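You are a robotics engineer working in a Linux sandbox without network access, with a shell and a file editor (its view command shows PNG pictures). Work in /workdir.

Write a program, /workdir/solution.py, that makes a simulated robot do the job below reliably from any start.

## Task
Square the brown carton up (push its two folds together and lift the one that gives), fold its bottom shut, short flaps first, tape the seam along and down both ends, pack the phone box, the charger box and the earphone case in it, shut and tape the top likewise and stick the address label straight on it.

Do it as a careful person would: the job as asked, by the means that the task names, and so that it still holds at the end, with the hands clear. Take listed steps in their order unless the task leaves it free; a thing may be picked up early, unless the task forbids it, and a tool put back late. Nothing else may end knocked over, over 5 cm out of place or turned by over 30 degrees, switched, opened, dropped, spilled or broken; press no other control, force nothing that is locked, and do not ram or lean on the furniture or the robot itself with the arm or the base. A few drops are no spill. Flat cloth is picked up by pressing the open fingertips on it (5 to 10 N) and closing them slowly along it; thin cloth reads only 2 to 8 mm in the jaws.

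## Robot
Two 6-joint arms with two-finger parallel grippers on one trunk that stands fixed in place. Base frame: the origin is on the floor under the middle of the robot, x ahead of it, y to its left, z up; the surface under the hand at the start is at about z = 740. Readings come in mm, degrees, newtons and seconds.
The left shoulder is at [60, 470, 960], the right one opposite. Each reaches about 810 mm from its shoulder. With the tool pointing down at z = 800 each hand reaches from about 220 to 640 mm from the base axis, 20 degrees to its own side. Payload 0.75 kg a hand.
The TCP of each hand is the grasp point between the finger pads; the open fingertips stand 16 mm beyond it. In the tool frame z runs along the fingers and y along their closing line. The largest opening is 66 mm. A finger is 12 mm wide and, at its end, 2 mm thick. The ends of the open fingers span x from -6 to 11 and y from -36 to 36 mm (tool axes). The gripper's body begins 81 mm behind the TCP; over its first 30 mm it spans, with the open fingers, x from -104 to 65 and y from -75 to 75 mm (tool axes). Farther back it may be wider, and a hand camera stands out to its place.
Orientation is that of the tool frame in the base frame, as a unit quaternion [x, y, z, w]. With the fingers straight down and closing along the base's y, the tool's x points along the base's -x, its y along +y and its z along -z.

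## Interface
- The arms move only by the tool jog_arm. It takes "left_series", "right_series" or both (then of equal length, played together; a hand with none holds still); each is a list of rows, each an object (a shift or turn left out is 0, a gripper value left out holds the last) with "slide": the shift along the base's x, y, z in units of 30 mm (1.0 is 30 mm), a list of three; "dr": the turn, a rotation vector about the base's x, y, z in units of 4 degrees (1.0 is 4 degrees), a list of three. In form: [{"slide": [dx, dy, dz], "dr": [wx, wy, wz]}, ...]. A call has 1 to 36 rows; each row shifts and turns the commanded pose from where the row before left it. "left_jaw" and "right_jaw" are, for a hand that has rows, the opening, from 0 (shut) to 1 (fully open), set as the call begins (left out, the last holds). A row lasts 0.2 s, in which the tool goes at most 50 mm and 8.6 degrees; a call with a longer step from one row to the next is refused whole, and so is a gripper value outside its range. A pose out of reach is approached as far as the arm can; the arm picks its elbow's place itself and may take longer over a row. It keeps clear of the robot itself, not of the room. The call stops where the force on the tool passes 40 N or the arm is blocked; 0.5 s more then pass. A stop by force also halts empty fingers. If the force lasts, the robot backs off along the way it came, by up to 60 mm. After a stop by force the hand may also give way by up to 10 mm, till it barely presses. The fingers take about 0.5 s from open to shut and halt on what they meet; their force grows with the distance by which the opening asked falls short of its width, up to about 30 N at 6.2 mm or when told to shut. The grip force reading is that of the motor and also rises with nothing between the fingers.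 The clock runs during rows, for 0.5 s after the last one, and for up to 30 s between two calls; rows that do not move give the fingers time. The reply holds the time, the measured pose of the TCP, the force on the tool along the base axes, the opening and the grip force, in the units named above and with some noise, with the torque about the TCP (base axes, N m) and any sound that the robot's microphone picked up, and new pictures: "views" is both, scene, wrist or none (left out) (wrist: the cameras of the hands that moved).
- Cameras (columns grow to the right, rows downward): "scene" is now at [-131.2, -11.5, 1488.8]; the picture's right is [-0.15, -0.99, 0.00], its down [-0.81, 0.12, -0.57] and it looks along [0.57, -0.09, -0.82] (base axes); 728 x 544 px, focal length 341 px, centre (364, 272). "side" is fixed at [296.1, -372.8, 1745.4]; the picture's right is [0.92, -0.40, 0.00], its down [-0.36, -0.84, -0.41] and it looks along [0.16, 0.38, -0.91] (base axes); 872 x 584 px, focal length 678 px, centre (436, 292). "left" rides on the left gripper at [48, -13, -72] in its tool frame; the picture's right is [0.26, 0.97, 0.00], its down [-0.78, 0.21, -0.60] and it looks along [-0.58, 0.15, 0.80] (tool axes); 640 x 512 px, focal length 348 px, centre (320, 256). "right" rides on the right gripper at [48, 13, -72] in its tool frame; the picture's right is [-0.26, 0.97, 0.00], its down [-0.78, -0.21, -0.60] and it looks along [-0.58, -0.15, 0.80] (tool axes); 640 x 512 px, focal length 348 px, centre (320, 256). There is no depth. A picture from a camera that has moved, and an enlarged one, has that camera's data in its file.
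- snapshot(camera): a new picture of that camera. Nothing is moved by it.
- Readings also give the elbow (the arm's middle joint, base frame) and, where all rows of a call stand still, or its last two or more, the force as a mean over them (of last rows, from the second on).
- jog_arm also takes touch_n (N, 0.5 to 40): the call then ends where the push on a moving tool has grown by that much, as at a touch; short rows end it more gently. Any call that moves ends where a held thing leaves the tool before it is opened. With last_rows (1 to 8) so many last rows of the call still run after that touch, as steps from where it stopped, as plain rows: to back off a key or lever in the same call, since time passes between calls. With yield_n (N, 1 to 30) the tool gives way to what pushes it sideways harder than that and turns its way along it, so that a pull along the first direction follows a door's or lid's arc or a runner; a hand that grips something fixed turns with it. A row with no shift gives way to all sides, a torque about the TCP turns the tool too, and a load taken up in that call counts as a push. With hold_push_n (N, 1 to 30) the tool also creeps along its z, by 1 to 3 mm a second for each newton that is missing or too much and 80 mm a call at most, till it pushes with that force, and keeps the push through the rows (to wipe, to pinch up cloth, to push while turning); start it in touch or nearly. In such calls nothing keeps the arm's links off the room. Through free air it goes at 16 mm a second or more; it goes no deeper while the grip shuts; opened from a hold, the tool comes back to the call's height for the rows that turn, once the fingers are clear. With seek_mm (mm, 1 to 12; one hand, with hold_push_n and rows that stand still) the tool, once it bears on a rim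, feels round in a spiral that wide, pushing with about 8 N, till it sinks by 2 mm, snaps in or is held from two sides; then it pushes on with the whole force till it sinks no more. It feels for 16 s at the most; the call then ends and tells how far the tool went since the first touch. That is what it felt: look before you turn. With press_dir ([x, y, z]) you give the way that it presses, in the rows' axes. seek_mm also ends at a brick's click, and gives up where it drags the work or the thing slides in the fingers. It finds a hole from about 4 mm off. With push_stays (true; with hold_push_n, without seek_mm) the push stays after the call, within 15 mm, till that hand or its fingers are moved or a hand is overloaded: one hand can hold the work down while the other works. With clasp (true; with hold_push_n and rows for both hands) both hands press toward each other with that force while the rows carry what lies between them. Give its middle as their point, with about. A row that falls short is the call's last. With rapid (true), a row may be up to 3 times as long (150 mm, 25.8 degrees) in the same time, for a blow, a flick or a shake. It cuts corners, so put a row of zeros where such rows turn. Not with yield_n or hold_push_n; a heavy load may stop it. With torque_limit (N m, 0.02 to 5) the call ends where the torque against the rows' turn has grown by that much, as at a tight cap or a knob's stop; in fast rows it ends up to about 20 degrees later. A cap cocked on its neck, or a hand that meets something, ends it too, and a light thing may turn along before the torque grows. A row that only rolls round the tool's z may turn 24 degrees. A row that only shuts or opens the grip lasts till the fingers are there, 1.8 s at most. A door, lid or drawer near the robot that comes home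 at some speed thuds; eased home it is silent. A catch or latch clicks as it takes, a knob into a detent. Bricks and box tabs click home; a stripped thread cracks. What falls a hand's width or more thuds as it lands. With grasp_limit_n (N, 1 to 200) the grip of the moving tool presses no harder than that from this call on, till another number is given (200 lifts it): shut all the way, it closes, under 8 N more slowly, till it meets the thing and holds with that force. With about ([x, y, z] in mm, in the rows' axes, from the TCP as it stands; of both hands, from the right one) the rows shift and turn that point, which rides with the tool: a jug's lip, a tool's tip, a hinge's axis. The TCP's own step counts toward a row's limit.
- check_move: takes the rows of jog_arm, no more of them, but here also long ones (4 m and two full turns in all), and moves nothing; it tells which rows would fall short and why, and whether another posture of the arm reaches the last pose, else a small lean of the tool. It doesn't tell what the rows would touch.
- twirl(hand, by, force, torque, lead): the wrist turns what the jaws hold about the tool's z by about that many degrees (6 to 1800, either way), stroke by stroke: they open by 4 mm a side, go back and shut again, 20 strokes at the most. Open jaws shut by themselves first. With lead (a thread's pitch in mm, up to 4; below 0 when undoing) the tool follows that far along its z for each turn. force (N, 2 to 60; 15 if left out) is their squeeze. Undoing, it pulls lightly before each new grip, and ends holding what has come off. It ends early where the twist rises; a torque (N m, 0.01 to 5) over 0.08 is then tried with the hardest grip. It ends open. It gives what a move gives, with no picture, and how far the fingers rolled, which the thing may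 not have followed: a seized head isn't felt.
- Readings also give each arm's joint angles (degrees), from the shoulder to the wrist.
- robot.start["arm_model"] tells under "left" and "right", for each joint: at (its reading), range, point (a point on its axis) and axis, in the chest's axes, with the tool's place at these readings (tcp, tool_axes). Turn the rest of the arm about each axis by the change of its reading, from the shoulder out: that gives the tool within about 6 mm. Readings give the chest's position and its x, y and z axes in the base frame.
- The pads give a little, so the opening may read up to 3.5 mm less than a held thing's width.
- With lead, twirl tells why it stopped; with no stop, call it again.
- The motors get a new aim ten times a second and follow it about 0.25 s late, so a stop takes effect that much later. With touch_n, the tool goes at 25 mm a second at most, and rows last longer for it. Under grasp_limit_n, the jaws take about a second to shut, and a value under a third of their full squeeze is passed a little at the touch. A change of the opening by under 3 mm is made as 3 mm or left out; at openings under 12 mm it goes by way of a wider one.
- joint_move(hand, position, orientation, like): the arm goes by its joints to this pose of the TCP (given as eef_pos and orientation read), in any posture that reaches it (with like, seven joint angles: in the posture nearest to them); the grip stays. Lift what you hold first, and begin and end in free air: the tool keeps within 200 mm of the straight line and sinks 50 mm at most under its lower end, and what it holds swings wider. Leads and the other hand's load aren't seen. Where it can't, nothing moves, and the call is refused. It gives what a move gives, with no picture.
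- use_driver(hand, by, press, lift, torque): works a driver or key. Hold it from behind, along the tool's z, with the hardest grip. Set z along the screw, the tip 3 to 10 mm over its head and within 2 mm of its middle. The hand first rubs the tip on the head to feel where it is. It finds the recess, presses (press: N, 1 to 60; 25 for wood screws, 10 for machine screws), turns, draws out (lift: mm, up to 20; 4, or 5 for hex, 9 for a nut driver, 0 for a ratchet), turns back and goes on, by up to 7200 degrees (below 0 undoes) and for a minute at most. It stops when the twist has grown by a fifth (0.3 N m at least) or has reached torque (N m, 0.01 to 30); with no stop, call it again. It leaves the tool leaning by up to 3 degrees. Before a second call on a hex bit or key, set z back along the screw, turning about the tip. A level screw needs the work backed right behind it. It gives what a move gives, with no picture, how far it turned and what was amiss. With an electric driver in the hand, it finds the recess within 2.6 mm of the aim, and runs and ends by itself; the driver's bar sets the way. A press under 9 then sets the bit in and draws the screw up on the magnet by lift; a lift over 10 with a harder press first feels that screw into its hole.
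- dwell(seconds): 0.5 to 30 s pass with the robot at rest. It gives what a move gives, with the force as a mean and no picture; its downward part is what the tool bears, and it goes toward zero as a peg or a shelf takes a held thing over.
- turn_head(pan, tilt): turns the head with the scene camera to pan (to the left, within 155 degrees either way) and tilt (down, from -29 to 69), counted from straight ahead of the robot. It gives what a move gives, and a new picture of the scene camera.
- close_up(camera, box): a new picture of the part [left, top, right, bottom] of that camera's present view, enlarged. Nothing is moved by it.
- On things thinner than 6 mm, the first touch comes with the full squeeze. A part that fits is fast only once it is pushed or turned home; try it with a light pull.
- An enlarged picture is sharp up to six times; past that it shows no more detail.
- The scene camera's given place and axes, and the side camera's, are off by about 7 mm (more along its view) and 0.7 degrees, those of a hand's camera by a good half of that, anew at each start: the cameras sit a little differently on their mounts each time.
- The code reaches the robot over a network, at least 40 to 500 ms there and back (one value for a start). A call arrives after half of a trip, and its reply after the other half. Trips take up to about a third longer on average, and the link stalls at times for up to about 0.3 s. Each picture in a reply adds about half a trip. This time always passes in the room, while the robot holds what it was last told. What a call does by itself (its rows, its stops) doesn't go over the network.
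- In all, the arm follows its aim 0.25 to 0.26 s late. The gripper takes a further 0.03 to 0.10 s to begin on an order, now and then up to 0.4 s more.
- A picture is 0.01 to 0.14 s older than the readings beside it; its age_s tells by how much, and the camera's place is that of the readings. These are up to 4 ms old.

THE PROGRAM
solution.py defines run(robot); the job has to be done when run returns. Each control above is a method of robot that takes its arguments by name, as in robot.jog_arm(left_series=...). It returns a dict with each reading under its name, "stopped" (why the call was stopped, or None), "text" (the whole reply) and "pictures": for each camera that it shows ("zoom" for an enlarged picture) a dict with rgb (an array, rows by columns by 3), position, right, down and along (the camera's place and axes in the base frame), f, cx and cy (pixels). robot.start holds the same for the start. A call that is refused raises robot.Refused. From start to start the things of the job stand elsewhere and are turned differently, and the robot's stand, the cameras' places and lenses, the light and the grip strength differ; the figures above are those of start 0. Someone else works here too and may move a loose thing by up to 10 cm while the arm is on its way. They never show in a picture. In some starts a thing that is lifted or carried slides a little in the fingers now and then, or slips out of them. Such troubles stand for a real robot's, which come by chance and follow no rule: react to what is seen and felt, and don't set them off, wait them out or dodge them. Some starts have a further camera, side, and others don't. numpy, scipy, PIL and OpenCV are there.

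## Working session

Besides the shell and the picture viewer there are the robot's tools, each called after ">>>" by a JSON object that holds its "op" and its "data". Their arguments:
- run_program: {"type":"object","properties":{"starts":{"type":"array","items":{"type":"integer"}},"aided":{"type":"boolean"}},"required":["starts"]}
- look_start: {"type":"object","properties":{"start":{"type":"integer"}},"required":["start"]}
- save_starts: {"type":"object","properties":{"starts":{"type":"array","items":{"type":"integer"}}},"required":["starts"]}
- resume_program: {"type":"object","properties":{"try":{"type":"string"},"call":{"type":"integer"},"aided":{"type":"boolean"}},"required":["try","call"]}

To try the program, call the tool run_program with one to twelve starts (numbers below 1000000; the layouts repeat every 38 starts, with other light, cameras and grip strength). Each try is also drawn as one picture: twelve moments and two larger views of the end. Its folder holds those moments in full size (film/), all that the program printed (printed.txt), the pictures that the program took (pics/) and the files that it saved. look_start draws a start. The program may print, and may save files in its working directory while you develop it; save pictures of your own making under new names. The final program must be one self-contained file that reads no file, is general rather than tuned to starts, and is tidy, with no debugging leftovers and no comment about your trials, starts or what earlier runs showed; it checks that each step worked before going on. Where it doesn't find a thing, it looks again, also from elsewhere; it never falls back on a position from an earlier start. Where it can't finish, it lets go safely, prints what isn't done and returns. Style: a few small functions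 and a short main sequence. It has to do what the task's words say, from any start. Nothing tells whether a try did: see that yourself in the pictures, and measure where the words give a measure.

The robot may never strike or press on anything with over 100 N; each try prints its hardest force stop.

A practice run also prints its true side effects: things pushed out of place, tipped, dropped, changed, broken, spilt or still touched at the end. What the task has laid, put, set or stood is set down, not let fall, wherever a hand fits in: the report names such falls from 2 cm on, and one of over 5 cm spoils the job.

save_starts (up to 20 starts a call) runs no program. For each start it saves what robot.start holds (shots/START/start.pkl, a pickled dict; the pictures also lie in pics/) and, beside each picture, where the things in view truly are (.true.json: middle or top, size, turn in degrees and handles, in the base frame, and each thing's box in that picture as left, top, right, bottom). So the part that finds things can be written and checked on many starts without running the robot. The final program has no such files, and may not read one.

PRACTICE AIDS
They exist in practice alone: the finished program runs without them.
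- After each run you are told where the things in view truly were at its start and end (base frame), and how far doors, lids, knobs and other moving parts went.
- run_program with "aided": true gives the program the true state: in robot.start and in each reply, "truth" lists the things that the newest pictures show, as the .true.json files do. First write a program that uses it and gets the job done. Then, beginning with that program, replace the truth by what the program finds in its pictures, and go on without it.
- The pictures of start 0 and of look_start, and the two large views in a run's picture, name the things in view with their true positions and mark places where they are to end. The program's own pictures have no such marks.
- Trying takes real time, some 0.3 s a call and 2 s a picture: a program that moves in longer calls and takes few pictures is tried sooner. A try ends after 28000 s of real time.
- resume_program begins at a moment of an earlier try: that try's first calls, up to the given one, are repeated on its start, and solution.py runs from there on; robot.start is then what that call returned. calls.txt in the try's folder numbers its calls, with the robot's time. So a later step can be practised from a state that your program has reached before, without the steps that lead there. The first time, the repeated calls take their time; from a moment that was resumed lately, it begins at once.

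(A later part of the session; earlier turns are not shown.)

```bash
cd /workdir; cat tmp/lab.py; cat x/util.py | head -150
```

```text
import sys,pickle,os
os.chdir('/workdir'); sys.path.insert(0,'.'); from tab import truth
G={'__name__':'sol','DRY':True}; exec(compile(open('solution.py').read(),'solution.py','exec'),G); globals().update({k:v for k,v in G.items() if k[0]!='_'})
class R: pass
for n in range(38):
    T={k.replace('brown carton ',''):v for k,v in truth(n).items()}
    if 'back wall' not in T: c=T['brown carton']; T['back wall']={'axis':level(c['yaw']-90),'centre':tv(c['centre'])+150*level(c['yaw'])}
    s=true_scene(T); r=R(); r.scene=s; r.left=Arm('left'); o=[]
    for d in ((0,0),(10,12)):
        s.note_box(Box(at_height(work_spot(s)+(*d,0),TABLE+CARD/2+WALL),SEAM,0,SHUT))
        try:
            p=choose_pinch(r); o.append(f'{tuple(p)} {r.left.clearance(laying(p,s.box,10,1),[s.carton],0):.0f} rail {min((distances(m,s.carton)-q).min() for m,q in r.left.hand_balls(laying(p,s.box,10,1),0)[:3]):.0f}')
        except Trouble: o.append('none')
    print(n,*o,sep=' | ')
r.left=Arm('left')
for swing in (-60,-50,-40,-30):
  for roll in (1,-1):
    o=[]
    for slope in range(25,76,10):
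        P=on_label(Pinch(roll,swing,0),label_place(s.box)+s.box.along*PINCHED+10*Z,-s.box.along,slope)
        o.append(f'{slope}:{min((distances(m,s.carton)-q).min() for m,q in r.left.hand_balls(P,0)[:3]):.0f}/{r.left.clearance(P,[s.carton],0):.0f}/{int(r.left.reaches(P))}')
    print(swing,roll,*o)
from scipy.optimize import least_squares
import pickle,base64,traceback,sys,io,time
DEV=[]
def tv(x): return np.array(x,float)
def fmt(x):
    if isinstance(x,(np.ndarray,tuple,list)): return '['+' '.join(fmt(v) for v in x)+']'
    return str(round(x)) if isinstance(x,(float,np.floating)) else str(x)
def pr(*a): print(' '.join(map(fmt,a)))
def true_flat(b):
    w=b.T['back wall']; a=level(yaw_of(w['axis'])-90)
    return at_height(tv(w['centre'])+a*75,TABLE),a
def true_box(b):
    c=b.T['brown carton']; f=tv(c['centre']); t=level(c['yaw']); th=b.T['left wall']['now']
    w=cross(Z,t); s=np.sign((tv(b.T['back wall']['centre'])-f)@w)
    m=f+s*w*76.6*sin(th)+t*75*cos(th)
    if t@(b.scene.box.along if b.scene.box else vec(-.3,1,0))<0: t=-t
    return at_height(m,TABLE),t,cross(Z,t)
def true_flaps(b):
    c,t,w=true_box(b); end='bottom' if b.T['left bottom flap']['pivot'][2]>b.T['left top flap']['pivot'][2] else 'top'
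    F=[b.T[f'{h} {end} flap'] for h in('left','right','front','back') if f'{h} {end} flap' in b.T]
    return [max(F,key=lambda f:unit(at_height(tv(f['pivot'])-c,0))@d)['now'] for d in(t,w,-t,-w)]
def flaps(b,tag='',*a):
    if 'DRY' in globals() or not b.T: return
    c,t,w=true_box(b); pr(' ',b.n,tag,true_flaps(b),'th',b.T['left wall']['now'],(c+b.gauge)[:2],yaw_of(t),*a,*[x for a in b.arms if a.pose.p[2]<1000 for x in(a.name[0],np.c_[t,w,Z].T@a.lag(),norm(b.F(a)))])
TN={'label':'address label','tape gun':'blue tape gun'}
def true_thing(T,k):
    t=T[TN.get(k,k)]; L,W,H=t['size']; return Thing(at_height(t['centre'],TABLE),level(t['yaw']+90*(W>L)),SIZES.get(k))
def true_scene(T):
    class B: pass
    B.T=T; lead=T.get('yellow test lead',{'centre':[325,386]})['centre']; s=Scene(); s.edge,s.mat=max(235,lead[0]-90),lead[1]-121
    s.goods={k:true_thing(T,k) for k in STOWAGE}; s.label=true_thing(T,'label'); s.carton=Thing(*true_flat(B),(370,248,12))
    g=T.get('blue tape gun',{'centre':[470,-500,769],'yaw':0}); G=turn(Z,g['yaw']); s.note_tube(*(s.carton.centre-75*s.carton.along)[:2],yaw_of(s.carton.along),2); s.gun=Pose(tv(g['centre'])+G@vec(141.5,-50.5,0),G)
    return s
def true_gun(b,G0):
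    t=b.T['blue tape gun']; c=tv(t['centre']); h=tv(t['handles'][0])
    def res(w):
        G=Rotation.from_rotvec(w).as_matrix()@G0; hz=math.hypot(G[0,0],G[1,0])
        return np.r_[c+G@vec(-93.8,-16.9,0)-h,2*(math.degrees(math.acos(np.clip(G[2,2],-1,1)))-t['tilt']),2*hz*wrap(yaw_of(G[:,0])-t['yaw']),w*10]
    G=Rotation.from_rotvec(least_squares(res,np.zeros(3)).x).as_matrix()@G0
    return Pose(c+G@vec(141.5,-50.5,0)+b.gauge,G)
def gsee(b,tag,box,end=None):
    if 'DRY' in globals() or not b.T: return
    h=b.right; g=true_gun(b,h.pose.R); c,t,w=true_box(b); B=np.c_[t,w,Z]; c=c+b.gauge; c0=b.dev.setdefault(round(box.top[2]),c)
    pr(' ',b.n,tag,'r',B.T@(g.p-at_height(c,box.top[2]+2)),'al',yaw_of((-g.R[2,0],-g.R[:,0]@t)),'lag',B.T@h.lag(),'box',(B.T@(c-c0))[:2],' '.join(b.dev.pop('news',[])))
def fsee(b,tag):
    if 'DRY' in globals() or not b.T: return
    c=b.T['brown carton']; pr(' ',b.n,tag,tv(c['centre']),c['yaw'],c['tilt'],*[x for a in b.arms for x in (a.name[0],a.lag(),b.F(a),a.width)])
def psee(b,tag,name,box,arm):
    if 'DRY' in globals() or not b.T: return
    g=b.T[name]; c,t,w=true_box(b); B=np.c_[t,-w,Z]
    pr(' ',b.n,tag,name[:5],B.T@(tv(g['centre'])-c+TABLE*Z),'tilt',g['tilt'],'box',(B.T@(c+b.gauge-box.top))[:2],true_flaps(b),'lag',B.T@arm.lag(),arm.width)
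def lsee(b,tag):
    if 'DRY' in globals() or not b.T: return
    t=b.T['address label']; L=b.left; c,a,w=true_box(b); B=np.c_[a,w,Z]
    pr(' ',b.n,tag,B.T@(tv(t['centre'])-c+TABLE*Z),'yaw',wrap(t['yaw']+90-yaw_of(a),180),'tilt',t['tilt'],t['foot_top_z'],'lag',L.lag(),L.width,*b.dev.pop('news',[]))
    b.zoom(L.pose.p,130)
def hsee(b,tag):
    if 'DRY' in globals() or not b.T: return
    g=b.T['blue tape gun']; h=b.right; pr(' ',b.n,tag,tv(g['centre']),g['yaw'],g['tilt'],tv(g['handles'][0]),'hand',h.pose.p,h.lag(),b.F(h),h.width)
def inlook(b,k,v,c):
    if 'DRY' not in globals(): pr(' ',b.n,'inside',k,v.shot.camera.name,c*1000); keep(b,'in',[v],args=(b.scene.box,))
def packed(v):
    s=v.shot; return dict(s.picture,rgb=cv2.imencode('.png',v.rgb)[1],cam=s.camera.name,joints=s.joints,width=s.width,limbs=s.limbs)
def keep(b,tag,views,**k):
    if 'DRY' not in globals(): pickle.dump(dict(k,views=[packed(v) for v in views],T=dict(b.T),gauge=b.gauge,errors={c.name:c.errors for c in(b.head,b.left.camera,b.right.camera)}),open(f'v{b.n:03d}_{tag}.pkl','wb'))
def hook(f):
    name=f.__name__[1:]; old=globals()[name]; globals()[name]=lambda *a,**k:f(old,*a,**k)
if 'DRY' not in globals():
    @hook
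    def _refine(old,views,*a,**k):
        m=old(views,*a,**k); b=DEV[0]
        if b.last is None or b.last[0] is not views or m.score>b.last[1].score or len(m.values)==8: b.last=views,m
        return m
    @hook
    def _match_gun(old,views,gun):
        m=old(views,gun); b=DEV[0]; e=[]
        if b.T:
            f=slipped(gun,m.values); g=true_gun(b,f.R); c,t,_=true_box(b); R=turn(Z,wrap(yaw_of(b.scene.box.along)-yaw_of(t))); g=Pose(at_height(b.scene.box.top,TABLE)+R@(g.p-b.gauge-c),R@g.R); e=['e',g.R.T@(f.p-g.p)]
            keep(b,'gun',views,args=(gun,g,0))
        pr(b.n,'gun',m.values,m.score*100,*e); return m
    def thing_err(b,k):
        s=b.scene; t=s.label if k=='label' else s.goods.get(k) or Thing(s.gun.p-s.gun.R@vec(141.5,-50.5,0),s.gun.R[:,0],0)
        if TN.get(k,k) not in b.T: return ''
        g=true_thing(b.T,k); e=at_height(t.centre-g.centre,0)
        if k=='phone box' and not b.gauge.any(): b.gauge=e; pr('gauge',e)
        return np.r_[(e-b.gauge)[:2],wrap(yaw_of(t.along)-yaw_of(g.along),180)]
    @hook
    def _find(old,b,k):
        try: old(b,k)
        except Trouble: keep(b,k[:4],b.last[0]); raise
        e=thing_err(b,k); vs,m=b.last
        if len(e) and abs(e).max()>4 or len(vs)>1 or m.score<SURE[k]+.06: pr(b.n,'find',k,e,m.score*100,len(vs)); keep(b,k[:4],vs)
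    @hook
    def _confirm(old,b,arm,k,*a):
        r=old(b,arm,k,*a); pr(b.n,'confirm',k[:4],arm.name[0],r,thing_err(b,k),b.last[1].score*100); keep(b,'c'+k[:4],b.last[0],args=a); return r
    @hook
    def _find_fallen_gun(old,b):
        try: g=old(b)
        finally: keep(b,'fallen',b.last[0],args=(b.scene.carton,))
        t=b.T.get('blue tape gun'); pr(b.n,'fallen',g.p+g.R@GUN_HANDLE,yaw_of(g.R[:,0]),g.R[2,2],*([tv(t['handles'][0]),t['yaw'],t['tilt']] if t else [])); return g
    @hook
    def _find_loose_carton(old,b):
        try: old(b)
        finally: keep(b,'loose',b.last[0])
        pr(b.n,'loose',b.scene.box or b.scene.tube)
    @hook
    def _tape_marks(old,view,*a): keep(DEV[0],'tape',[view],args=a); return old(view,*a)
    @hook
    def _find_flat(old,b):
        old(b); f=b.scene.carton; pr(b.n,'flat',f.centre[:2],yaw_of(f.along),b.last[1].score*100,*(['e',(f.centre-true_flat(b)[0]-b.gauge)[:2],wrap(yaw_of(f.along)-yaw_of(true_flat(b)[1]))] if b.T else [])); return f
    @hook
    def _find_tube(old,b):
        t=b.scene.tube
        try: old(b); r=b.scene.tube
        finally: keep(b,'tube',b.last[0],args=(t,))
        c=b.T.get('brown carton'); pr(b.n,'tube',r[0][:2],yaw_of(r[1]),r[2],b.last[1].score*100,*(['true',b.T['left wall']['now']] if c else [])); return r
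    @hook
    def _match_box(old,views,box,*a,**k):
        m=old(views,box,*a,**k); b=DEV[0]; v=m.values; keep(b,'box',views,args=(box,*a)); e=[]
        if b.T: c,t,w=true_box(b); e=['e',(v[:2]-(c+b.gauge)[:2]),wrap(v[2]-yaw_of(t)),'th',b.T['left wall']['now'],v[4:]-true_flaps(b)]
        pr(b.n,'box',v[:2],v[2],v[3],v[4:],m.score*100,*e); return m
def steps_of(b,*fs):
    for f in fs:
        if 'DRY' not in globals(): print(f'== {b.n} {f.__name__} {b.r["time"]:.0f}s')
        f(b)
def dev_trouble(b,e):
    if 'DRY' in globals(): raise e
    print('RETRY',b.n,str(e)[:60],where(e)); b.show('at')
def job(b,first=0,last=99):
    for name,step in list(STEPS.items())[first:last]:
        if 'DRY' not in globals(): print(f'== {b.n} {name} {b.r["time"]:.0f}s')
        if not attempt(b,step): print('FAIL',b.n,name); return
```

```bash
cd /workdir && cat src/goods.py
```

```text
# ---------------------------------------------------------------- goods

FLOOR, OVER_FLAPS, GOOD_WEIGHT = TABLE + 7, TABLE + 220, 1.0
# Where each good goes in the carton: how far along the seam, how far beyond it, and at what height it comes to rest.
STOWAGE = {'phone box': (-26, 34, FLOOR), 'charger box': (-18, -37, FLOOR), 'earphone case': (-5, 30, FLOOR + 34)}
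HUES = {'phone box': 0.045, 'charger box': 0.145, 'earphone case': 0.09}     # by how much each stands out from the card at least
# A hand with its fingers either side of a good, tipped by lean toward the good's length and by slant about it.
Grip = namedtuple('Grip', 'arm good lean slant', defaults=(0,))


def gap(thing, others):
    """The least room on the table between a thing, which may be at many places, and others."""
    rooms = []
    for other in others:
        axes = np.array([way for along in (thing.along, other.along) for way in (along, cross(Z, along))])
        extents = np.abs(axes @ axes.T) @ vec(*thing.size[:2], *other.size[:2]) / 2
        rooms.append((np.abs((thing.centre - other.centre) @ axes.T) - extents).max(-1))
    return np.min(rooms, axis=0)


def aspects(good):
    """A good as it lies for a hand that comes from either end, or from either side if the jaws span its length."""
    length, width, height = good.size
    turned = Thing(good.centre, cross(Z, good.along), (width, length, height))
    return [aspect._replace(along=aspect.along * way) for aspect in [good, turned][:1 + (length < 60)] for way in (1, -1)]


def pose_for(grip):
    good, lean = grip.good, grip.lean
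    height = max(6 + lean / 8 + abs(grip.slant) / 2, good.size[2] - 18)
    return Pose(good.centre + height * Z, turn(good.along, grip.slant) @ leaning(good.along, lean, x=good.along))


def usable(grip, others):
    low = pose_for(grip)
    poses, opening = (low, shifted(low, 50 * Z)), min(66, grip.good.size[1] + 16)
    return (all(map(grip.arm.reaches, poses)) and all(grip.arm.clearance(pose, others, opening) > 3 for pose in poses)
            and gap(grip.good, [other for other in others if other.size[2] > 60]) > -3)


def grips_on(rig, good, others, leans=(20, 28, 10, 38, 45), slants=(0, 10, -10, 16, -16)):
    """The ways to grip a good where it lies, the handiest first, except those that have missed."""
    for slant, lean, aspect, arm in product(slants if good.size[1] < 55 else (0,), leans, aspects(good), rig.arms):
        grip = Grip(arm, aspect, lean, slant)
        if (aspect.along @ arm.homeward(good.centre) > -0.4 and usable(grip, others)
                and all(row_count(pose_for(grip), miss, 8, 6) > 1 for miss in rig.scene.misses)):
            yield grip


def as_seen(grip, good):
    """The same grip on a good that lies a little otherwise."""
    return grip._replace(good=max(aspects(good), key=lambda aspect: aspect.along @ grip.good.along))


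def take(rig, name, grip):
    """Grips a good and gives the grip it is held with; None if that did not work out."""
    arm = grip.arm
    rig.retire(rig.arms[arm is rig.left])
    rig.swing({arm: arm.raised(shifted(pose_for(grip), 45 * grip.good.along), 100)}, jaws={arm: grip.good.size[1] + 16})
    for height in (50, 25):
        if not confirm(rig, arm, name, *rig.scene.goods[name][:2]):
            break
        grip = as_seen(grip, rig.scene.goods[name])
        rig.reach({arm: shifted(pose_for(grip), height * Z)}, speed=15, jaws={arm: grip.good.size[1] + 16})
    else:
        pose = pose_for(grip)
        del rig.scene.goods[name]
        rig.move({arm: shifted(pose, 7 * Z)}, speed=6); rig.show(f'down {grip.lean} {grip.slant}',arm)
        if arm.lag()[2] > -7:
            rig.move({arm: pose}, speed=6)
            rig.grip(arm, 0, grasp_limit_n=18); rig.show('shut',arm)
            if abs(arm.width + 1.5 - grip.good.size[1]) < 6:
                third = pose.R.T @ grip.good.along * grip.good.size[0] / 3
                arm.hold(arm.pose, GOOD_WEIGHT, [(-third, 25), (third, 25)])
                return grip
            rig.grip(arm, 66, grasp_limit_n=200)
        rig.scene.misses.append(pose)
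    rig.move({arm: arm.raised(arm.target, 70)})
    return None


def put_down(rig, grip):
    arm, pose = grip.arm, pose_for(grip)
    rig.move({arm: arm.raised(arm.target, 50)})
    rig.swing({arm: arm.raised(pose, 100)})
    rig.reach({arm: shifted(pose, 25 * Z)})
    rig.move({arm: shifted(pose, -2 * Z)}, speed=8)
    arm.release()
    rig.grip(arm, grip.good.size[1] + 14, grasp_limit_n=200)
    rig.move({arm: [shifted(pose, 50 * Z), arm.raised(pose, 120)]})


def lies_in_carton(rig, name):
    """Looks into the open carton for the hue of a good."""
    def stands_out(view):
        places, contrast = contrasts(view, kind._replace(tint=kind.tint - np.mean(kind.tint)), box.top, (110, 110))
        inside = np.all(np.abs((places - box.top[:2]) @ np.c_[box.along, cross(Z, box.along)][:2]) < (85, 52), axis=-1); inlook(rig,name,view,contrast[inside].max())
        return contrast[inside].max()

    box, kind = rig.scene.box, KINDS[name]
    return any(stands_out(views[-1]) > HUES[name] for views in views_of(rig, box.top - 40 * Z, 180))


def stow(rig, name, grip):
    """Lowers the held good into the carton, with the hand slanted so that it fits between the flaps."""
    def pose(part, height):
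        slant = -0.43 * aside * part
        p = at_height(box.top, height + source.p[2] - TABLE + width / 2 * abs(sin(slant)))
        return Pose(p + t * ramp(part, 0.3, -15, 1, along) + cross(t, Z) * aside * part, turn(t, slant) @ leaning(t, 28, x=t))

    arm, source, width = grip.arm, pose_for(grip), grip.good.size[1]
    rig.move({arm: arm.raised(source, OVER_FLAPS - source.p[2])})
    box = find_box(rig, rig.scene.box)
    t, (along, aside, floor) = box.along, STOWAGE[name]
    inside = [pose(0.3, box.top[2] + 20), pose(0.5, box.top[2] - 16), pose(1, max(floor + 10, FLOOR + 46)), pose(1, floor - 2)]
    above = arm.raised(inside[0], OVER_FLAPS - inside[0].p[2])
    rig.swing({arm: above})
    rig.reach({arm: inside[0]}, speed=15); psee(rig,'0',name,box,arm)
    rig.move({arm: inside[1:]}, speed=8); psee(rig,'in',name,box,arm)
    arm.release()
    rig.grip(arm, width + 8, grasp_limit_n=200)
    rig.move({arm: inside[-2::-1] + [above]}, speed=12); psee(rig,'out',name,box,arm)


def packing_zone(scene, margin=0):
    """Where the carton stands with its flaps spread."""
    return Thing(packing_spot(scene), SEAM, (LONG + 10 + 2 * margin, SHORT + 80 + 2 * margin, WALL + FLAP + 4))


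def zones_in_use(scene):
    """Where the carton and the hands will be before the goods are packed."""
    goal = flat_goal(scene)
    return flat_route(scene)[2::2] + [Thing(goal, Y, (400, 260)), Thing(goal + 215 * Y, Y, (90, 50)),
                                      Thing(work_spot(scene) + 15 * SEAM, SEAM, (290, 190))]


class Clearing:
    """Plans how to shift the goods out of the zones in use, to places from which they can be packed."""

    def __init__(self, rig, in_use):
        self.rig, self.scene = rig, (scene := rig.scene)
        self.in_use, self.box = in_use, packing_zone(scene, 6 if scene.box else 0)
        self.spots = np.array([(x, y, TABLE) for x in scene.edge + np.arange(30, 350, 10) for y in np.arange(-400, scene.mat, 10)
                               if norm((x, -abs(y)) - SHOULDER[:2]) < 610])
        self.bounds = [Thing(vec(scene.edge - 500, 0, TABLE), X, (1000, 4000)),
                       Thing(vec(0, scene.mat + 520, TABLE), X, (4000, 1000)),
                       block_round(scene.gun, 40), scene.placard._replace(centre=scene.placard.centre - 15 * X)]

    def packable(self, name, goods, leans=(28, 20, 38)):
        later = [good for other, good in goods.items() if list(STOWAGE).index(other) > list(STOWAGE).index(name)]
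        return any(grips_on(self.rig, goods[name], later + self.scene.feeder + [self.box], leans, (0,)))

    def untidiness(self, name, goods):
        return 2 if gap(goods[name], self.in_use) < -2 else not self.packable(name, goods)

    def shifts(self, name, goods):
        """Grips to take a good with and to put it down with: at the nearest free place, the foremost and the hindmost."""
        good, others = goods[name], [goods[other] for other in goods if other != name] + self.scene.feeder
        sources = list(islice(grips_on(self.rig, good, others + [self.scene.carton]), 8))
        places = []
        for along in (good.along, X, Y, level(45), level(135)):
            anywhere = Thing(self.spots, along, good.size)
            free = (gap(anywhere, self.in_use + self.bounds + [self.scene.carton]) > 7) & (gap(anywhere, others) > 15)
            places += [Thing(spot, along, good.size) for spot in self.spots[free]]
        for order in (lambda p: norm(p - good.centre), lambda p: p[0] - p[1] / 4, lambda p: -p[0] - p[1]):
            options = ((source, Grip(source.arm, aspect, source.lean), place)
                       for place in sorted(places if sources else [], key=lambda place: order(place.centre))
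                       if self.packable(name, {**goods, name: place}, (28, 20))
                       for source in sources for aspect in aspects(place) if aspect.size == source.good.size)
            yield from islice((option for option in options if usable(option[1], others + [self.scene.carton])), 1)

    def plan(self):
        """The fewest shifts, as (name, grip to take, grip to put down), that leave the goods as tidy as can be."""
        trials = [([], self.scene.goods)]
        best, least = [], math.inf
        for moves, goods in trials:
            untidiness = sum(self.untidiness(name, goods) for name in goods)
            if untidiness < least:
                best, least = moves, untidiness
            if not least:
                break
            for name in [name for name in goods if all(name != move[0] for move in moves)]:
                trials += [(moves + [(name, source, goal)], {**goods, name: place})
                           for source, goal, place in self.shifts(name, goods)]
        return best

    def slides(self, name):
        """Paths, as {arm: poses}, for fingertips that slide a good which can't be gripped to where it can."""
        good = self.scene.goods[name]
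        others = [thing for thing in self.scene.obstacles() if thing is not good]
        if not self.untidiness(name, self.scene.goods) or any(grips_on(self.rig, good, others)):
            return
        for distance, way in product((40, 70, 100), compass(16)):
            stops = good.centre + np.outer(np.linspace(0, distance, 5), way)
            rooms = [gap(good._replace(centre=stops), [other]) for other in others + self.bounds]
            blocked = any(room.min() < min(room[0] - 1, 5) for room in rooms)
            if blocked or not any(grips_on(self.rig, good._replace(centre=stops[-2]), others)):
                continue
            for shift, arm, lean in product((0, 0.25, -0.25), self.rig.arms, (15, 30, 45)):
                home, on_top = arm.homeward(good.centre), good.along * good.size[0] * shift + Z * good.size[2]
                path = [Pose(stop + on_top, leaning(home, lean, x=home)) for stop in stops]
                if all(arm.reaches(pose) and arm.clearance(pose, others, 0) > 3 for pose in path):
                    yield {arm: path}


def fetch(rig, name, grip, deliver):
    """Picks a good up and delivers it; after trouble it is set down where it was."""
    arm = grip.arm
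    try:
        if grip := take(rig, name, grip):
            rig.move({arm: shifted(arm.target, 50 * Z)}, speed=15)
            deliver(grip)
    except Dropped:
        rig.move({arm: arm.raised(arm.target, max(0, OVER_FLAPS - arm.target.p[2]))}, jaws={arm: 50}, grasp_limit_n=200)
    except Trouble:
        if arm.load:
            rig.move({arm: arm.raised(arm.target, 80)})
            put_down(rig, grip)
        raise
    if name not in rig.scene.goods:
        rig.scene.places[name] = arm.pose.p


def clear_the_way(rig, in_use):
    goods = rig.scene.goods
    for _ in range(8):
        clearing = Clearing(rig, in_use)
        if moves := clearing.plan():
            name, source, goal = moves[0]
            fetch(rig, name, source, lambda grip: put_down(rig, goal))
        elif slide := next(((name, paths) for name in goods for paths in clearing.slides(name)), None):
            name, paths = slide
            rig.retire()
            drag(rig, paths, 5)
            del goods[name]
        else:
            break
        if name not in goods:
            find(rig, name)


def pack_good(rig, name):
    scene = rig.scene
    for _ in range(7):
        if name not in scene.goods:
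            if lies_in_carton(rig, name):
                return
            find(rig, name)
        spread_long_flaps(rig)
        others = [good for other, good in scene.goods.items() if other != name] + scene.feeder + [scene.carton]
        if grip := next(grips_on(rig, scene.goods[name], others, (28, 20, 38, 24, 33)), None):
            fetch(rig, name, grip, lambda grip: stow(rig, name, grip))
            find_box(rig, scene.box)
        else:
            shift_carton(rig, packing_spot(scene) - 110 * Y)
            clear_the_way(rig, [packing_zone(scene)])
    raise Trouble(f'the {name} cannot be picked up')
```

```bash
cd /workdir && cat src/square.py src/flaps.py src/flip.py
```

```text
# ---------------------------------------------------------------- squaring up

SEAM = level(137)       # how the seam runs while the carton is worked on
FLAT = 10               # up to this opening the carton counts as flat
FLAT_SIZE = (LONG + SHORT, WALL + 2 * FLAP)


def work_spot(scene):
    """Where the carton stands, within reach of both hands, while its bottom is shut."""
    return vec(max(372, scene.edge + 68), -106, TABLE)


def packing_spot(scene):
    x = work_spot(scene)[0]
    return vec(x, -SHOULDER[1] - math.sqrt(638 ** 2 - (x - SHOULDER[0]) ** 2), TABLE)


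def flat_goal(scene):
    """Where the flat carton is squared up: clear of the label feeder, and with room for a hand between it and the tape gun."""
    def merit(goal):
        return min(gap(Thing(goal, Y, FLAT_SIZE), scene.feeder), 42) - norm(goal - usual) / 6

    least = vec(scene.edge + 64, (scene.gun.p + scene.gun.R @ GUN_HANDLE)[1] + 340, TABLE)
    usual = np.maximum(vec(375, -190, TABLE), least)
    return max((np.maximum(usual - (x, y, 0), least) for x, y in product(range(0, 46, 9), range(0, 61, 10))), key=merit)


def ramp(x, *points):
    """Piecewise linear in x, through points given as x, y, x, y, ..."""
    return float(np.interp(x, points[::2], points[1::2]))


def in_step(moments):
    """A list of {arm: pose} as {arm: list of poses}."""
    return {arm: [moment[arm] for moment in moments] for arm in moments[0]}


def drag_paths(arm, stops):
    """The paths of a hand's fingertips on those points of the flat carton that it reaches at all stops."""
    paths = []
    for length, width in product(np.linspace(-160, 160, 9), np.linspace(-100, 100, 5)):
        points = [centre + along * length + cross(along, Z) * width + 12 * Z for centre, along, _ in stops]
        home = arm.homeward(points[0])
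        options = ([Pose(p, leaning(home, lean, x=home)) for p in points] for lean in (12, 25, 34, 41, 47))
        paths += islice((path for path in options if all(pose.p[0] > 290 and arm.reaches(pose) for pose in path)), 1)
    return paths


def flat_route(scene):
    """The flat carton step by step on the way to its goal, which bends toward the robot to get round the label feeder."""
    def route(bend):
        return [Thing(flat.centre + (goal - flat.centre) * s - bend * sin(180 * s) * X, level(90 - swing * (1 - s)), flat.size)
                for s in np.linspace(0, 1, 11)]

    def room(stops):
        return sum(min(gap(stop, scene.feeder[1:]), stop.centre[0] - scene.edge - 40, 18) for stop in stops)

    flat, goal = scene.carton, flat_goal(scene)
    swing = wrap(90 - yaw_of(flat.along))
    return route(max(range(0, 76, 15), key=lambda bend: room(route(bend)) - bend / 5))


def plan_drag(rig, route):
    """Paths for both hands that take the flat carton as far along its route as they can; else one for the right hand."""
    def merit(paths):
        points = np.array([[pose.p for pose in path] for path in paths])
        apart = points[0] - points[-1]
        return min(norm(apart[0]), 300) - norm(points[:, 0].mean(0) - route[0].centre) - 1000 * (apart[:, 1].min() < 170)

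    for arms, stops in product((rig.arms, [rig.right]), (route[::2], route[:8], route[:6], route[:4])):
        best = max(product(*(drag_paths(arm, stops) for arm in arms)), key=merit, default=None)
        if best and (len(arms) == 1 or merit(best) > 0):
            return dict(zip(arms, best))
    raise Trouble('the flat carton is out of reach')


def drag(rig, paths, press):
    """Slides a thing along the table under the fingertips."""
    rig.swing({arm: arm.raised(path[0], 100) for arm, path in paths.items()}, jaws={arm: 0 for arm in paths})
    rig.reach({arm: shifted(path[0], 12 * Z) for arm, path in paths.items()})
    rig.move({arm: shifted(path[0], ZERO, -press * Z) for arm, path in paths.items()}, speed=8)
    rig.move({arm: [shifted(b, ZERO, 1.6 * (b.p - a.p) / max(norm(b.p - a.p), 4) - press * Z) for a, b in zip(path, path[1:])]
              for arm, path in paths.items()}, speed=12)
    rig.move({arm: [path[-1], arm.raised(path[-1], 100)] for arm, path in paths.items()})


def at_folds(rig, corner, along, angle=0.0, tilt=0.0, force=0.0, out=0.0, up=0.0):
    """Both hands at the folds of the tube that is open by angle and stands on its lower corner, tilted."""
    left = corner + LONG * (along * cos(tilt) + Z * sin(tilt))
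    right = corner + SHORT * (Z * sin(angle - tilt) - along * cos(angle - tilt))
    push = force * unit(left - right)
    lean_left, lean_right = ramp(left[2] - TABLE, 5, 29, 45, 48), ramp(angle, 7, 28, 40, 40)
    return {rig.left: Pose(left + along * out + Z * up, leaning(along, lean_left, x=cross(Z, along)), -push * min(1, tilt / 4)),
            rig.right: Pose(right - along * (out + 5) + Z * (up + 3), leaning(-along, lean_right, x=-along), push)}


def squeeze_open(rig, tube):
    """Pushes the folds together, lifting the right one, until the tube is bent well past square."""
    def hands(*state, **offsets):
        poses = at_folds(rig, corner, along, *state, **offsets)
        return {arm: shifted(pose, errors[arm], pose.force) for arm, pose in poses.items()}

    (left, right), (corner, along, opening) = rig.arms, tube
    start, errors = opening if opening > FLAT else 0, dict.fromkeys(rig.arms, ZERO)
    rig.swing(hands(start, out=13, up=90), jaws={left: 0, right: 30})
    rig.reach(hands(start, out=13, up=40))
    rig.move(hands(start, out=13, up=9), speed=15)
    if start:
        rig.feel({left: -Z})
        errors = {left: left.pose.p - hands()[left].p, right: 13 * along}
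        rig.move({right: hands(start, 0, 3)[right]}, speed=5)
    else:
        rig.feel({left: -Z, right: -Z})
        hover = Pose(right.pose.p + 0.5 * Z, right.target.R)
        rig.move({right: [hover, shifted(hover, along * ((left.pose.p - hover.p) @ along - LONG - SHORT + 8))]}, speed=6)
        rig.move({right: Pose(right.pose.p, hover.R, 10 * along)}, speed=4)
        errors = {arm: arm.pose.p - pose.p for arm, pose in hands().items()}
        for angle, force in ((3, 13), (7, 14), (7, 26), (15, 15)):
            rig.move({right: hands(angle, 0, force)[right]}, speed=5)
    rig.move(in_step([hands(angle, ramp(angle, max(15, start), 0, 125, 35), ramp(angle, 30, 11, 60, 5))
                      for angle in (22, 30, 50, 70, 90, 110, 128) if angle > start]), speed=8)
    rig.wait(60)
    rig.move(in_step([hands(120, 22, 2), hands(108, 11), hands(92, 4), hands(85, 2, out=5)]), speed=8)
    rig.move(hands(90, out=40, up=40), speed=12)
    rig.move({arm: shifted(arm.target, vec(0, 50 * arm.side, 150)) for arm in rig.arms})


def stand_on_top_flaps(rig, tube, spot):
    """Takes the lying tube by its upper bottom flap and stands it bottom up."""
    hand, along, away = rig.right, tube.along, cross(tube.along, Z)
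    pinch = roof_of(tube) - away * (WALL / 2 + FLAP - 34)
    height = WALL + 2 * FLAP - 34

    def pitched(degrees):
        return frame(away * cos(degrees) - Z * sin(degrees), x=-along)

    R = pitched(28)
    before = Pose(pinch - 75 * R[:, 2], R)
    rig.swing({hand: shifted(before, 60 * Z)}, jaws={hand: 66})
    rig.reach({hand: before})
    rig.move({hand: Pose(pinch - 8 * Z, R)}, speed=15)
    rig.move({hand: Pose(pinch + 8 * Z, R)}, jaws={hand: 0}, speed=4, rest=2)
    hanging = vec(392, -110, TABLE + height + 30)
    rig.move({hand: [Pose(pinch + (hanging - pinch) * s + Z * 50 * sin(180 * s), pitched(28 + 62 * s))
                     for s in np.linspace(0.1, 1, 10)]}, speed=15)
    start, swing = hanging - away * SHORT / 2, wrap(yaw_of(-SEAM) - yaw_of(along))
    path = [Pose(start + (at_height(spot, start[2]) - start) * s + turn(Z, swing * s) @ away * (SHORT + CARD) / 2,
                 turn(Z, swing * s) @ pitched(90)) for s in np.linspace(0.1, 1, 10)]
    rig.reach({hand: path})
    rig.move({hand: shifted(path[-1], -32 * Z, -Z)}, speed=6)
    rig.grip(hand, 40)
    rig.move({hand: shifted(path[-1], 60 * Z)}, speed=15)
    return Box(at_height(spot, TABLE + FLAP + WALL), SEAM, -6)


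def line_flat_up(rig):
    """Brings the flat carton to where it is squared up."""
    goal = flat_goal(rig.scene)
    for press in (5, 7, 9, 11, 11, 11, 11):
        flat = rig.scene.carton
        if norm(flat.centre - goal) < 14 and abs(wrap(yaw_of(flat.along) - 90)) < 5:
            return
        drag(rig, plan_drag(rig, flat_route(rig.scene)), press)
        find_flat(rig)
    raise Trouble('the flat carton does not slide')


def square_up(rig):
    scene = rig.scene
    for _ in range(4):
        if scene.box or scene.tube.opening > 75:
            break
        for _ in range(2 if scene.tube.opening < FLAT else 0):
            clear_the_way(rig, zones_in_use(scene))
            line_flat_up(rig)
        squeeze_open(rig, scene.tube)
        find_tube(rig)
    else:
        raise Trouble('the carton does not open')
    if not scene.box:
        box = stand_on_top_flaps(rig, scene.tube, work_spot(scene))
        scene.carton = Thing(work_spot(scene), SEAM, (LONG + 40, SHORT + 60, WALL + 2 * FLAP))
        find_box(rig, box, reach=60, swing=25)
# ---------------------------------------------------------------- flaps

SPREAD = -30    # how the long flaps stand while the carton is packed


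def hinge_of(box, side):
    """The middle of the hinge of the flap on one side (degrees from the seam), and the way that its wall faces."""
    square, skewed = turn(Z, side) @ box.along, turn(Z, side + box.skew) @ box.along
    if side % 180:
        return box.top + skewed * (SHORT + CARD) / 2, square
    return box.top + square * (LONG + CARD) / 2 - 4 * Z, skewed


def with_flaps(box, angle, *sides):
    return box._replace(flaps=tuple(angle if 90 * i in sides else flap for i, flap in enumerate(box.flaps)))


def moved_to(box, spot, part=1.0):
    """The carton this part of the way to a spot, and to having its seam run as it should."""
    return box._replace(top=box.top + at_height(spot - box.top, 0) * part,
                        along=turn(Z, wrap(yaw_of(SEAM) - yaw_of(box.along)) * part) @ box.along)


def pinching(box, side, angle, radius, shift, R):
    """A hand round a flap that is folded in by angle; it is shifted along the hinge, and lies as R at the upright flap."""
    hinge, outward = hinge_of(box, side)
    tilt = turn(cross(outward, Z), angle)
    return Pose(hinge + shift + tilt @ Z * radius, tilt @ R)


def on_flap(box, side, angle, radius, R, gap=0.0, moment=0.0):
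    """Fingertips on the outside of a flap that is folded in by angle, bearing on it with this moment."""
    hinge, outward = hinge_of(box, side)
    normal = Z * sin(angle) + outward * cos(angle)
    clear = CARD / 2 + 6 * abs(R[:, 0] @ normal) + gap
    return Pose(hinge + (Z * cos(angle) - outward * sin(angle)) * radius + normal * clear, R, -normal * moment / radius)


def flap_grip(rig, box, side, angle, radius=44):
    """A hand round the flap on one side, as {arm: pose}."""
    arm, way, shift, lean = (rig.left, 0, 72, 38) if side % 180 else (rig.right, 90 + box.skew, -33, 25)
    toward = turn(Z, way) @ box.along
    return {arm: pinching(box, side, angle, radius, toward * shift, leaning(toward, lean, x=toward))}


def bend_flap(rig, box, goal, side, bend):
    """Pinches a flap, draws the carton to its goal, bends the flap in and lets it spring back.

    A fresh crease is so stiff that a push would only skew or shift the carton.
    """
    start = box.flaps[side // 90]
    (arm, above), = flap_grip(rig, box, side, start, 115).items()
    rig.swing({arm: above}, jaws={arm: 60})
    rig.reach(flap_grip(rig, box, side, start), speed=15)
    rig.grip(arm, 0)
    rig.move(in_step([flap_grip(rig, goal, side, angle) for angle in np.linspace(start, bend, 5)]), speed=12, rest=3); flaps(rig,'bent',arm.width)
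    rig.move(flap_grip(rig, goal, side, bend / 2), speed=15)
    rig.grip(arm, 30)
    rig.move(in_step([flap_grip(rig, goal, side, bend / 2, 100), flap_grip(rig, goal, side, 15, 125)]))


def break_creases(rig, spot, *sides):
    """Bends these flaps in till they stay a little that way, and brings the carton to its spot."""
    for side in sides:
        for _ in range(3):
            box, bend = rig.scene.box, 50 if side % 180 else 58
            if box.flaps[side // 90] > 13:
                break
            bend_flap(rig, box, moved_to(box, spot), side, bend)
            find_box(rig, with_flaps(moved_to(box, spot), bend / 2, side), side)
        else:
            raise Trouble('a flap does not bend')


def on_short_flap(box, arm, angle, radius, twist=0.0, **bearing):
    R = leaning(box.along * arm.side, ramp(angle, 60, 19 + 5 * arm.side, 135, 14, 160, 4), x=turn(Z, twist) @ box.along)
    return on_flap(box._replace(skew=0), 90 - 90 * arm.side, angle, radius, R, **bearing)


def push_short_flaps(rig, box, depths):
    """Folds both short flaps in at once with open fingers, then creases them to these angles, so that they stay down."""
    def hands(angle, radius, **bearing):
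        return {arm: on_short_flap(box, arm, min(angle, depth), radius, **bearing) for arm, depth in zip(rig.arms, depths)}

    def creasing(angle, **bearing):
        return hands(angle, 32, twist=-28, **bearing)       # twisted, the hands fit between the long flaps

    rig.swing({arm: arm.raised(pose, 45) for arm, pose in hands(0, 55, gap=15).items()}, jaws={rig.left: 66, rig.right: 66})
    rig.reach(hands(0, 55, gap=15))
    rig.move(in_step([hands(angle, 55, moment=3.2 * (angle - 15)) for angle in (15, 40, 65, 90)]), speed=12, rest=2); flaps(rig,'level')
    rig.move(in_step([hands(65, 55), hands(40, 55, gap=6)]), speed=15)
    rig.reach(creasing(40, gap=6), jaws={rig.left: 0, rig.right: 0}, rest=2)
    angles = (65, 90, 115, 135, max(depths))
    rig.move(in_step([creasing(angle, moment=min(3.2 * (angle - 40), 200)) for angle in angles]), speed=12); flaps(rig,'deep')
    rig.wait(25)
    rig.move(in_step([creasing(135), creasing(110), creasing(70), creasing(45, gap=30)]), speed=15)


def fold_short_flaps(rig, spot, rests):
    """A crease springs back to six tenths of its deepest bend; the short flaps must rest low, or the long ones jam on them."""
    def lacking():
        return np.subtract(rests, rig.scene.box.flaps[::2])

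    depths = np.divide(rests, 0.6) + 8
    for _ in range(4):
        if lacking().max() < 0:
            break
        break_creases(rig, spot, *SHORT_SIDES)
        push_short_flaps(rig, rig.scene.box, depths)
        find_box(rig, with_flaps(rig.scene.box._replace(skew=0), 92, *SHORT_SIDES), *SHORT_SIDES)
        depths = depths + np.clip(lacking() / 0.6 + 4, -10, 10)
    if lacking().max() > 4:
        raise Trouble('the short flaps do not stay down')


def on_long_flap(box, arm, angle, gap=0.0, moment=0.0):
    """Shut fingers on the long flap of this hand."""
    toward = unit(cross(box.along, Z) + box.along) * arm.side
    radius = ramp(angle, 30, 52, 54, 63, 70, 63, 90, 54)
    return on_flap(box, 180 + 90 * arm.side, angle, radius, leaning(toward, 55, x=toward), gap, moment)


def push_long_flaps(rig, *arms):
    """Folds in the long flaps of these hands against the spring of their creases, and leaves the hands pressing on them."""
    box = rig.scene.box
    rests = {arm: box.flaps[2 + arm.side] for arm in arms}

    def hands(angle, gap=0.0):
        return {arm: on_long_flap(box, arm, angle, gap, np.clip(10 * (angle - rest), 0, 320)) for arm, rest in rests.items()}

    start = min(rests.values())
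    rig.swing(hands(start - 25, 35), jaws={arm: 0 for arm in arms})
    rig.reach(hands(start - 15, 10)); flaps(rig,'before')
    rig.move(in_step([hands(angle) for angle in np.linspace(start, 90, 10)[1:]]), speed=12); flaps(rig,90)
    rig.move({arm: arm.target._replace(force=-11 * Z) for arm in arms}, rest=2); flaps(rig,'pressed')
    if max(abs(arm.lag()[2]) for arm in arms) > 14:
        raise Trouble('a long flap does not go down under the fingers')
    rig.wait(10)


def across_seam(box):
    """The left hand's open fingers on both long flaps."""
    return Pose(box.top + box.along * 58 + 6 * Z, leaning(box.along, 45, x=box.along))


def press_on(rig, pose, opening):
    """Takes the left hand off where it is, and holds the flaps down with it at this pose."""
    left = rig.left
    rig.move({left: [shifted(left.target, ZERO), shifted(left.target, 30 * Z)]}, speed=15)
    rig.swing({left: shifted(pose, 75 * Z)}, jaws={left: opening})
    rig.reach({left: shifted(pose, 60 * Z)})
    rig.move({left: [shifted(pose, ZERO, -4 * Z), shifted(pose, ZERO, -14 * Z)]}, speed=10)


def hold_shut(rig):
    """Lets the left hand take both long flaps over, which frees the right one."""
    (left, right), box = rig.arms, find_box(rig, rig.scene.box._replace(flaps=SHUT), *LONG_SIDES)
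    if left.busy:
        rig.move({left: [on_long_flap(box, left, angle, gap) for angle, gap in ((70, 0), (50, 5), (55, 25))]}, speed=15)
    press_on(rig, across_seam(box), 66); flaps(rig,'across')
    if right.busy:
        rig.move({right: [on_long_flap(box, right, 90), on_long_flap(box, right, 70, 70)]})
    if min(find_box(rig, box._replace(flaps=SHUT), *LONG_SIDES).flaps[1::2]) < 76:
        raise Trouble('the long flaps do not shut')


def fold_bottom(rig):
    spot = work_spot(rig.scene)
    fold_short_flaps(rig, spot, (91, 91))
    break_creases(rig, spot, 270, 90)
    push_long_flaps(rig, *rig.arms)


def on_end_wall(box, height, force=0.0):
    """The right hand's shut fingers across the end wall's edge, where their tips hold the short flap down."""
    near = cross(Z, box.along)
    toward = unit(0.4 * near - box.along)
    return Pose(hinge_of(box, 180)[0] + box.along * 26 + near * 22 + Z * (height - 4), leaning(toward, 52, x=toward), -force * Z)


def fold_top(rig):
    """The long flaps go in one by one: the goods leave the right short flap too high for them unless it is held down."""
    left, right = rig.arms
    fold_short_flaps(rig, work_spot(rig.scene), (91, 73))
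    box = rig.scene.box
    rig.swing({right: on_end_wall(box, 70)}, jaws={right: 0})
    rig.reach({right: on_end_wall(box, 30)})
    rig.move({right: [on_end_wall(box, 0, 3), on_end_wall(box, 0, 12)]}, speed=10); flaps(rig,'held')
    break_creases(rig, box.top, 270)
    push_long_flaps(rig, left)
    rig.move({right: [on_end_wall(box, 0), on_end_wall(box, 90)]})
    find_box(rig, with_flaps(rig.scene.box, 90, 270), *SIDES)
    push_long_flaps(rig, right)


def round_long_flap(box, arm, angle, radius=44, flip=1):
    """A hand round the middle of its long flap; flipped, the right one reaches it while the carton stands crosswise."""
    toward = box.along * arm.side
    return pinching(box, 180 + 90 * arm.side, angle, radius, toward * 25, leaning(toward, 25, x=box.along * flip))


def draw_to(rig, arm, box, spot, flip=1):
    """Pinches a long flap and draws the carton by it to a spot, with its seam running as it should."""
    angle = box.flaps[2 + arm.side]
    rig.swing({arm: round_long_flap(box, arm, angle, 115, flip)}, jaws={arm: 60})
    rig.reach({arm: round_long_flap(box, arm, angle, 44, flip)}, speed=15)
    rig.grip(arm, 0)
    path = [round_long_flap(moved_to(box, spot, part), arm, angle, 44, flip) for part in np.linspace(0.1, 1, 10)]
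    rig.reach({arm: path}, speed=12); flaps(rig,'drawn')


def shift_carton(rig, spot):
    """Draws the open carton to a spot with the right hand alone."""
    box, right = rig.scene.box, rig.right
    flip = -1 if box.along @ SEAM < cos(35) else 1
    draw_to(rig, right, box, spot, flip)
    rig.grip(right, 30)
    rig.move({right: round_long_flap(moved_to(box, spot), right, box.flaps[1], 125, flip)})
    find_box(rig, moved_to(box, spot))


def spread_long_flaps(rig):
    """Draws the open carton to where it is packed and bends both long flaps out, to make room for a hand."""
    def hands(angle, radius=44):
        return {arm: round_long_flap(goal, arm, angle, radius) for arm in rig.arms}

    spot = packing_spot(rig.scene)
    for _ in range(5):
        box, goal = rig.scene.box, moved_to(rig.scene.box, spot)
        if max(box.flaps[1::2]) < -15 and norm(box.top - goal.top) < 20 and box.along @ SEAM > cos(8):
            return
        if box.along @ SEAM < cos(35):
            shift_carton(rig, spot)
            continue
        draw_to(rig, rig.right, box, spot)
        draw_to(rig, rig.left, goal, spot)
        rig.move({arm: [round_long_flap(goal, arm, angle) for angle in np.linspace(box.flaps[2 + arm.side], -62, 6)]
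                  for arm in rig.arms}, speed=12, rest=10); flaps(rig,'bent')
        rig.move(hands(SPREAD), speed=15)
        rig.move(hands(SPREAD), jaws={arm: 30 for arm in rig.arms}, rest=3)
        rig.move(in_step([hands(SPREAD, 100), hands(-15, 135)]))
        find_box(rig, with_flaps(goal, SPREAD, *LONG_SIDES), *LONG_SIDES)
    raise Trouble('the long flaps do not stay spread')
# ---------------------------------------------------------------- turning over

FORK = 44.0     # the opening with which a hand takes an upright edge of the carton


def corner_of(box):
    """From the carton's middle to its upright edge on the left."""
    return box.along * (LONG / 2 + CARD) + cross(box.along, Z) * (SHORT / 2 + CARD)


def turn_over(rig):
    """Takes the carton by two opposite upright edges, rolls it over their diagonal and sets it down again."""
    def hands(box, height, part, force=0.0, out=0.0):
        corner, bisector = corner_of(box), unit(box.along + cross(box.along, Z))
        R, pitch = turn(corner, -180 * part), ramp(part, 0, 28, 1, -35)
        return {arm: Pose(at_height(box.top, height) + R @ (corner - bisector * (FORK / 2 - out)) * arm.side,
                          R @ frame(-unit(corner) * arm.side * cos(pitch) - Z * sin(pitch), x=Z),
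                          -R @ unit(corner) * arm.side * force)
                for arm in rig.arms}

    box, goal = rig.scene.box, moved_to(rig.scene.box, work_spot(rig.scene))
    start, high, end = box.top[2] - 58, TABLE + 225, TABLE + 60
    rig.swing(hands(box, start + 40, 0, out=60), jaws={arm: FORK for arm in rig.arms})
    rig.reach(hands(box, start, 0, out=15)); rig.show('near')
    rig.move(in_step([hands(box, start, 0), hands(box, start, 0, 7)]), speed=6, rest=2); fsee(rig,'clasp')
    roll = [hands(goal, high, part, 7) for part in np.linspace(0, 1, 13)]
    rig.move(in_step([hands(box, start + 24, 0, 7), *roll, hands(goal, end + 20, 1, 7)]), speed=12); fsee(rig,'low')
    rig.move(hands(goal, end - 4, 1, 7), speed=6); fsee(rig,'down')
    rig.move(in_step([hands(goal, end, 1), hands(goal, end + 5, 1, out=45), hands(goal, end + 120, 1, out=70)]), speed=12); fsee(rig,'free')
    rig.scene.note_box(Box(at_height(goal.top, TABLE + CARD / 2 + WALL), turn(corner_of(goal), 180) @ goal.along))
    find_box(rig, rig.scene.box, reach=40, swing=16)
```

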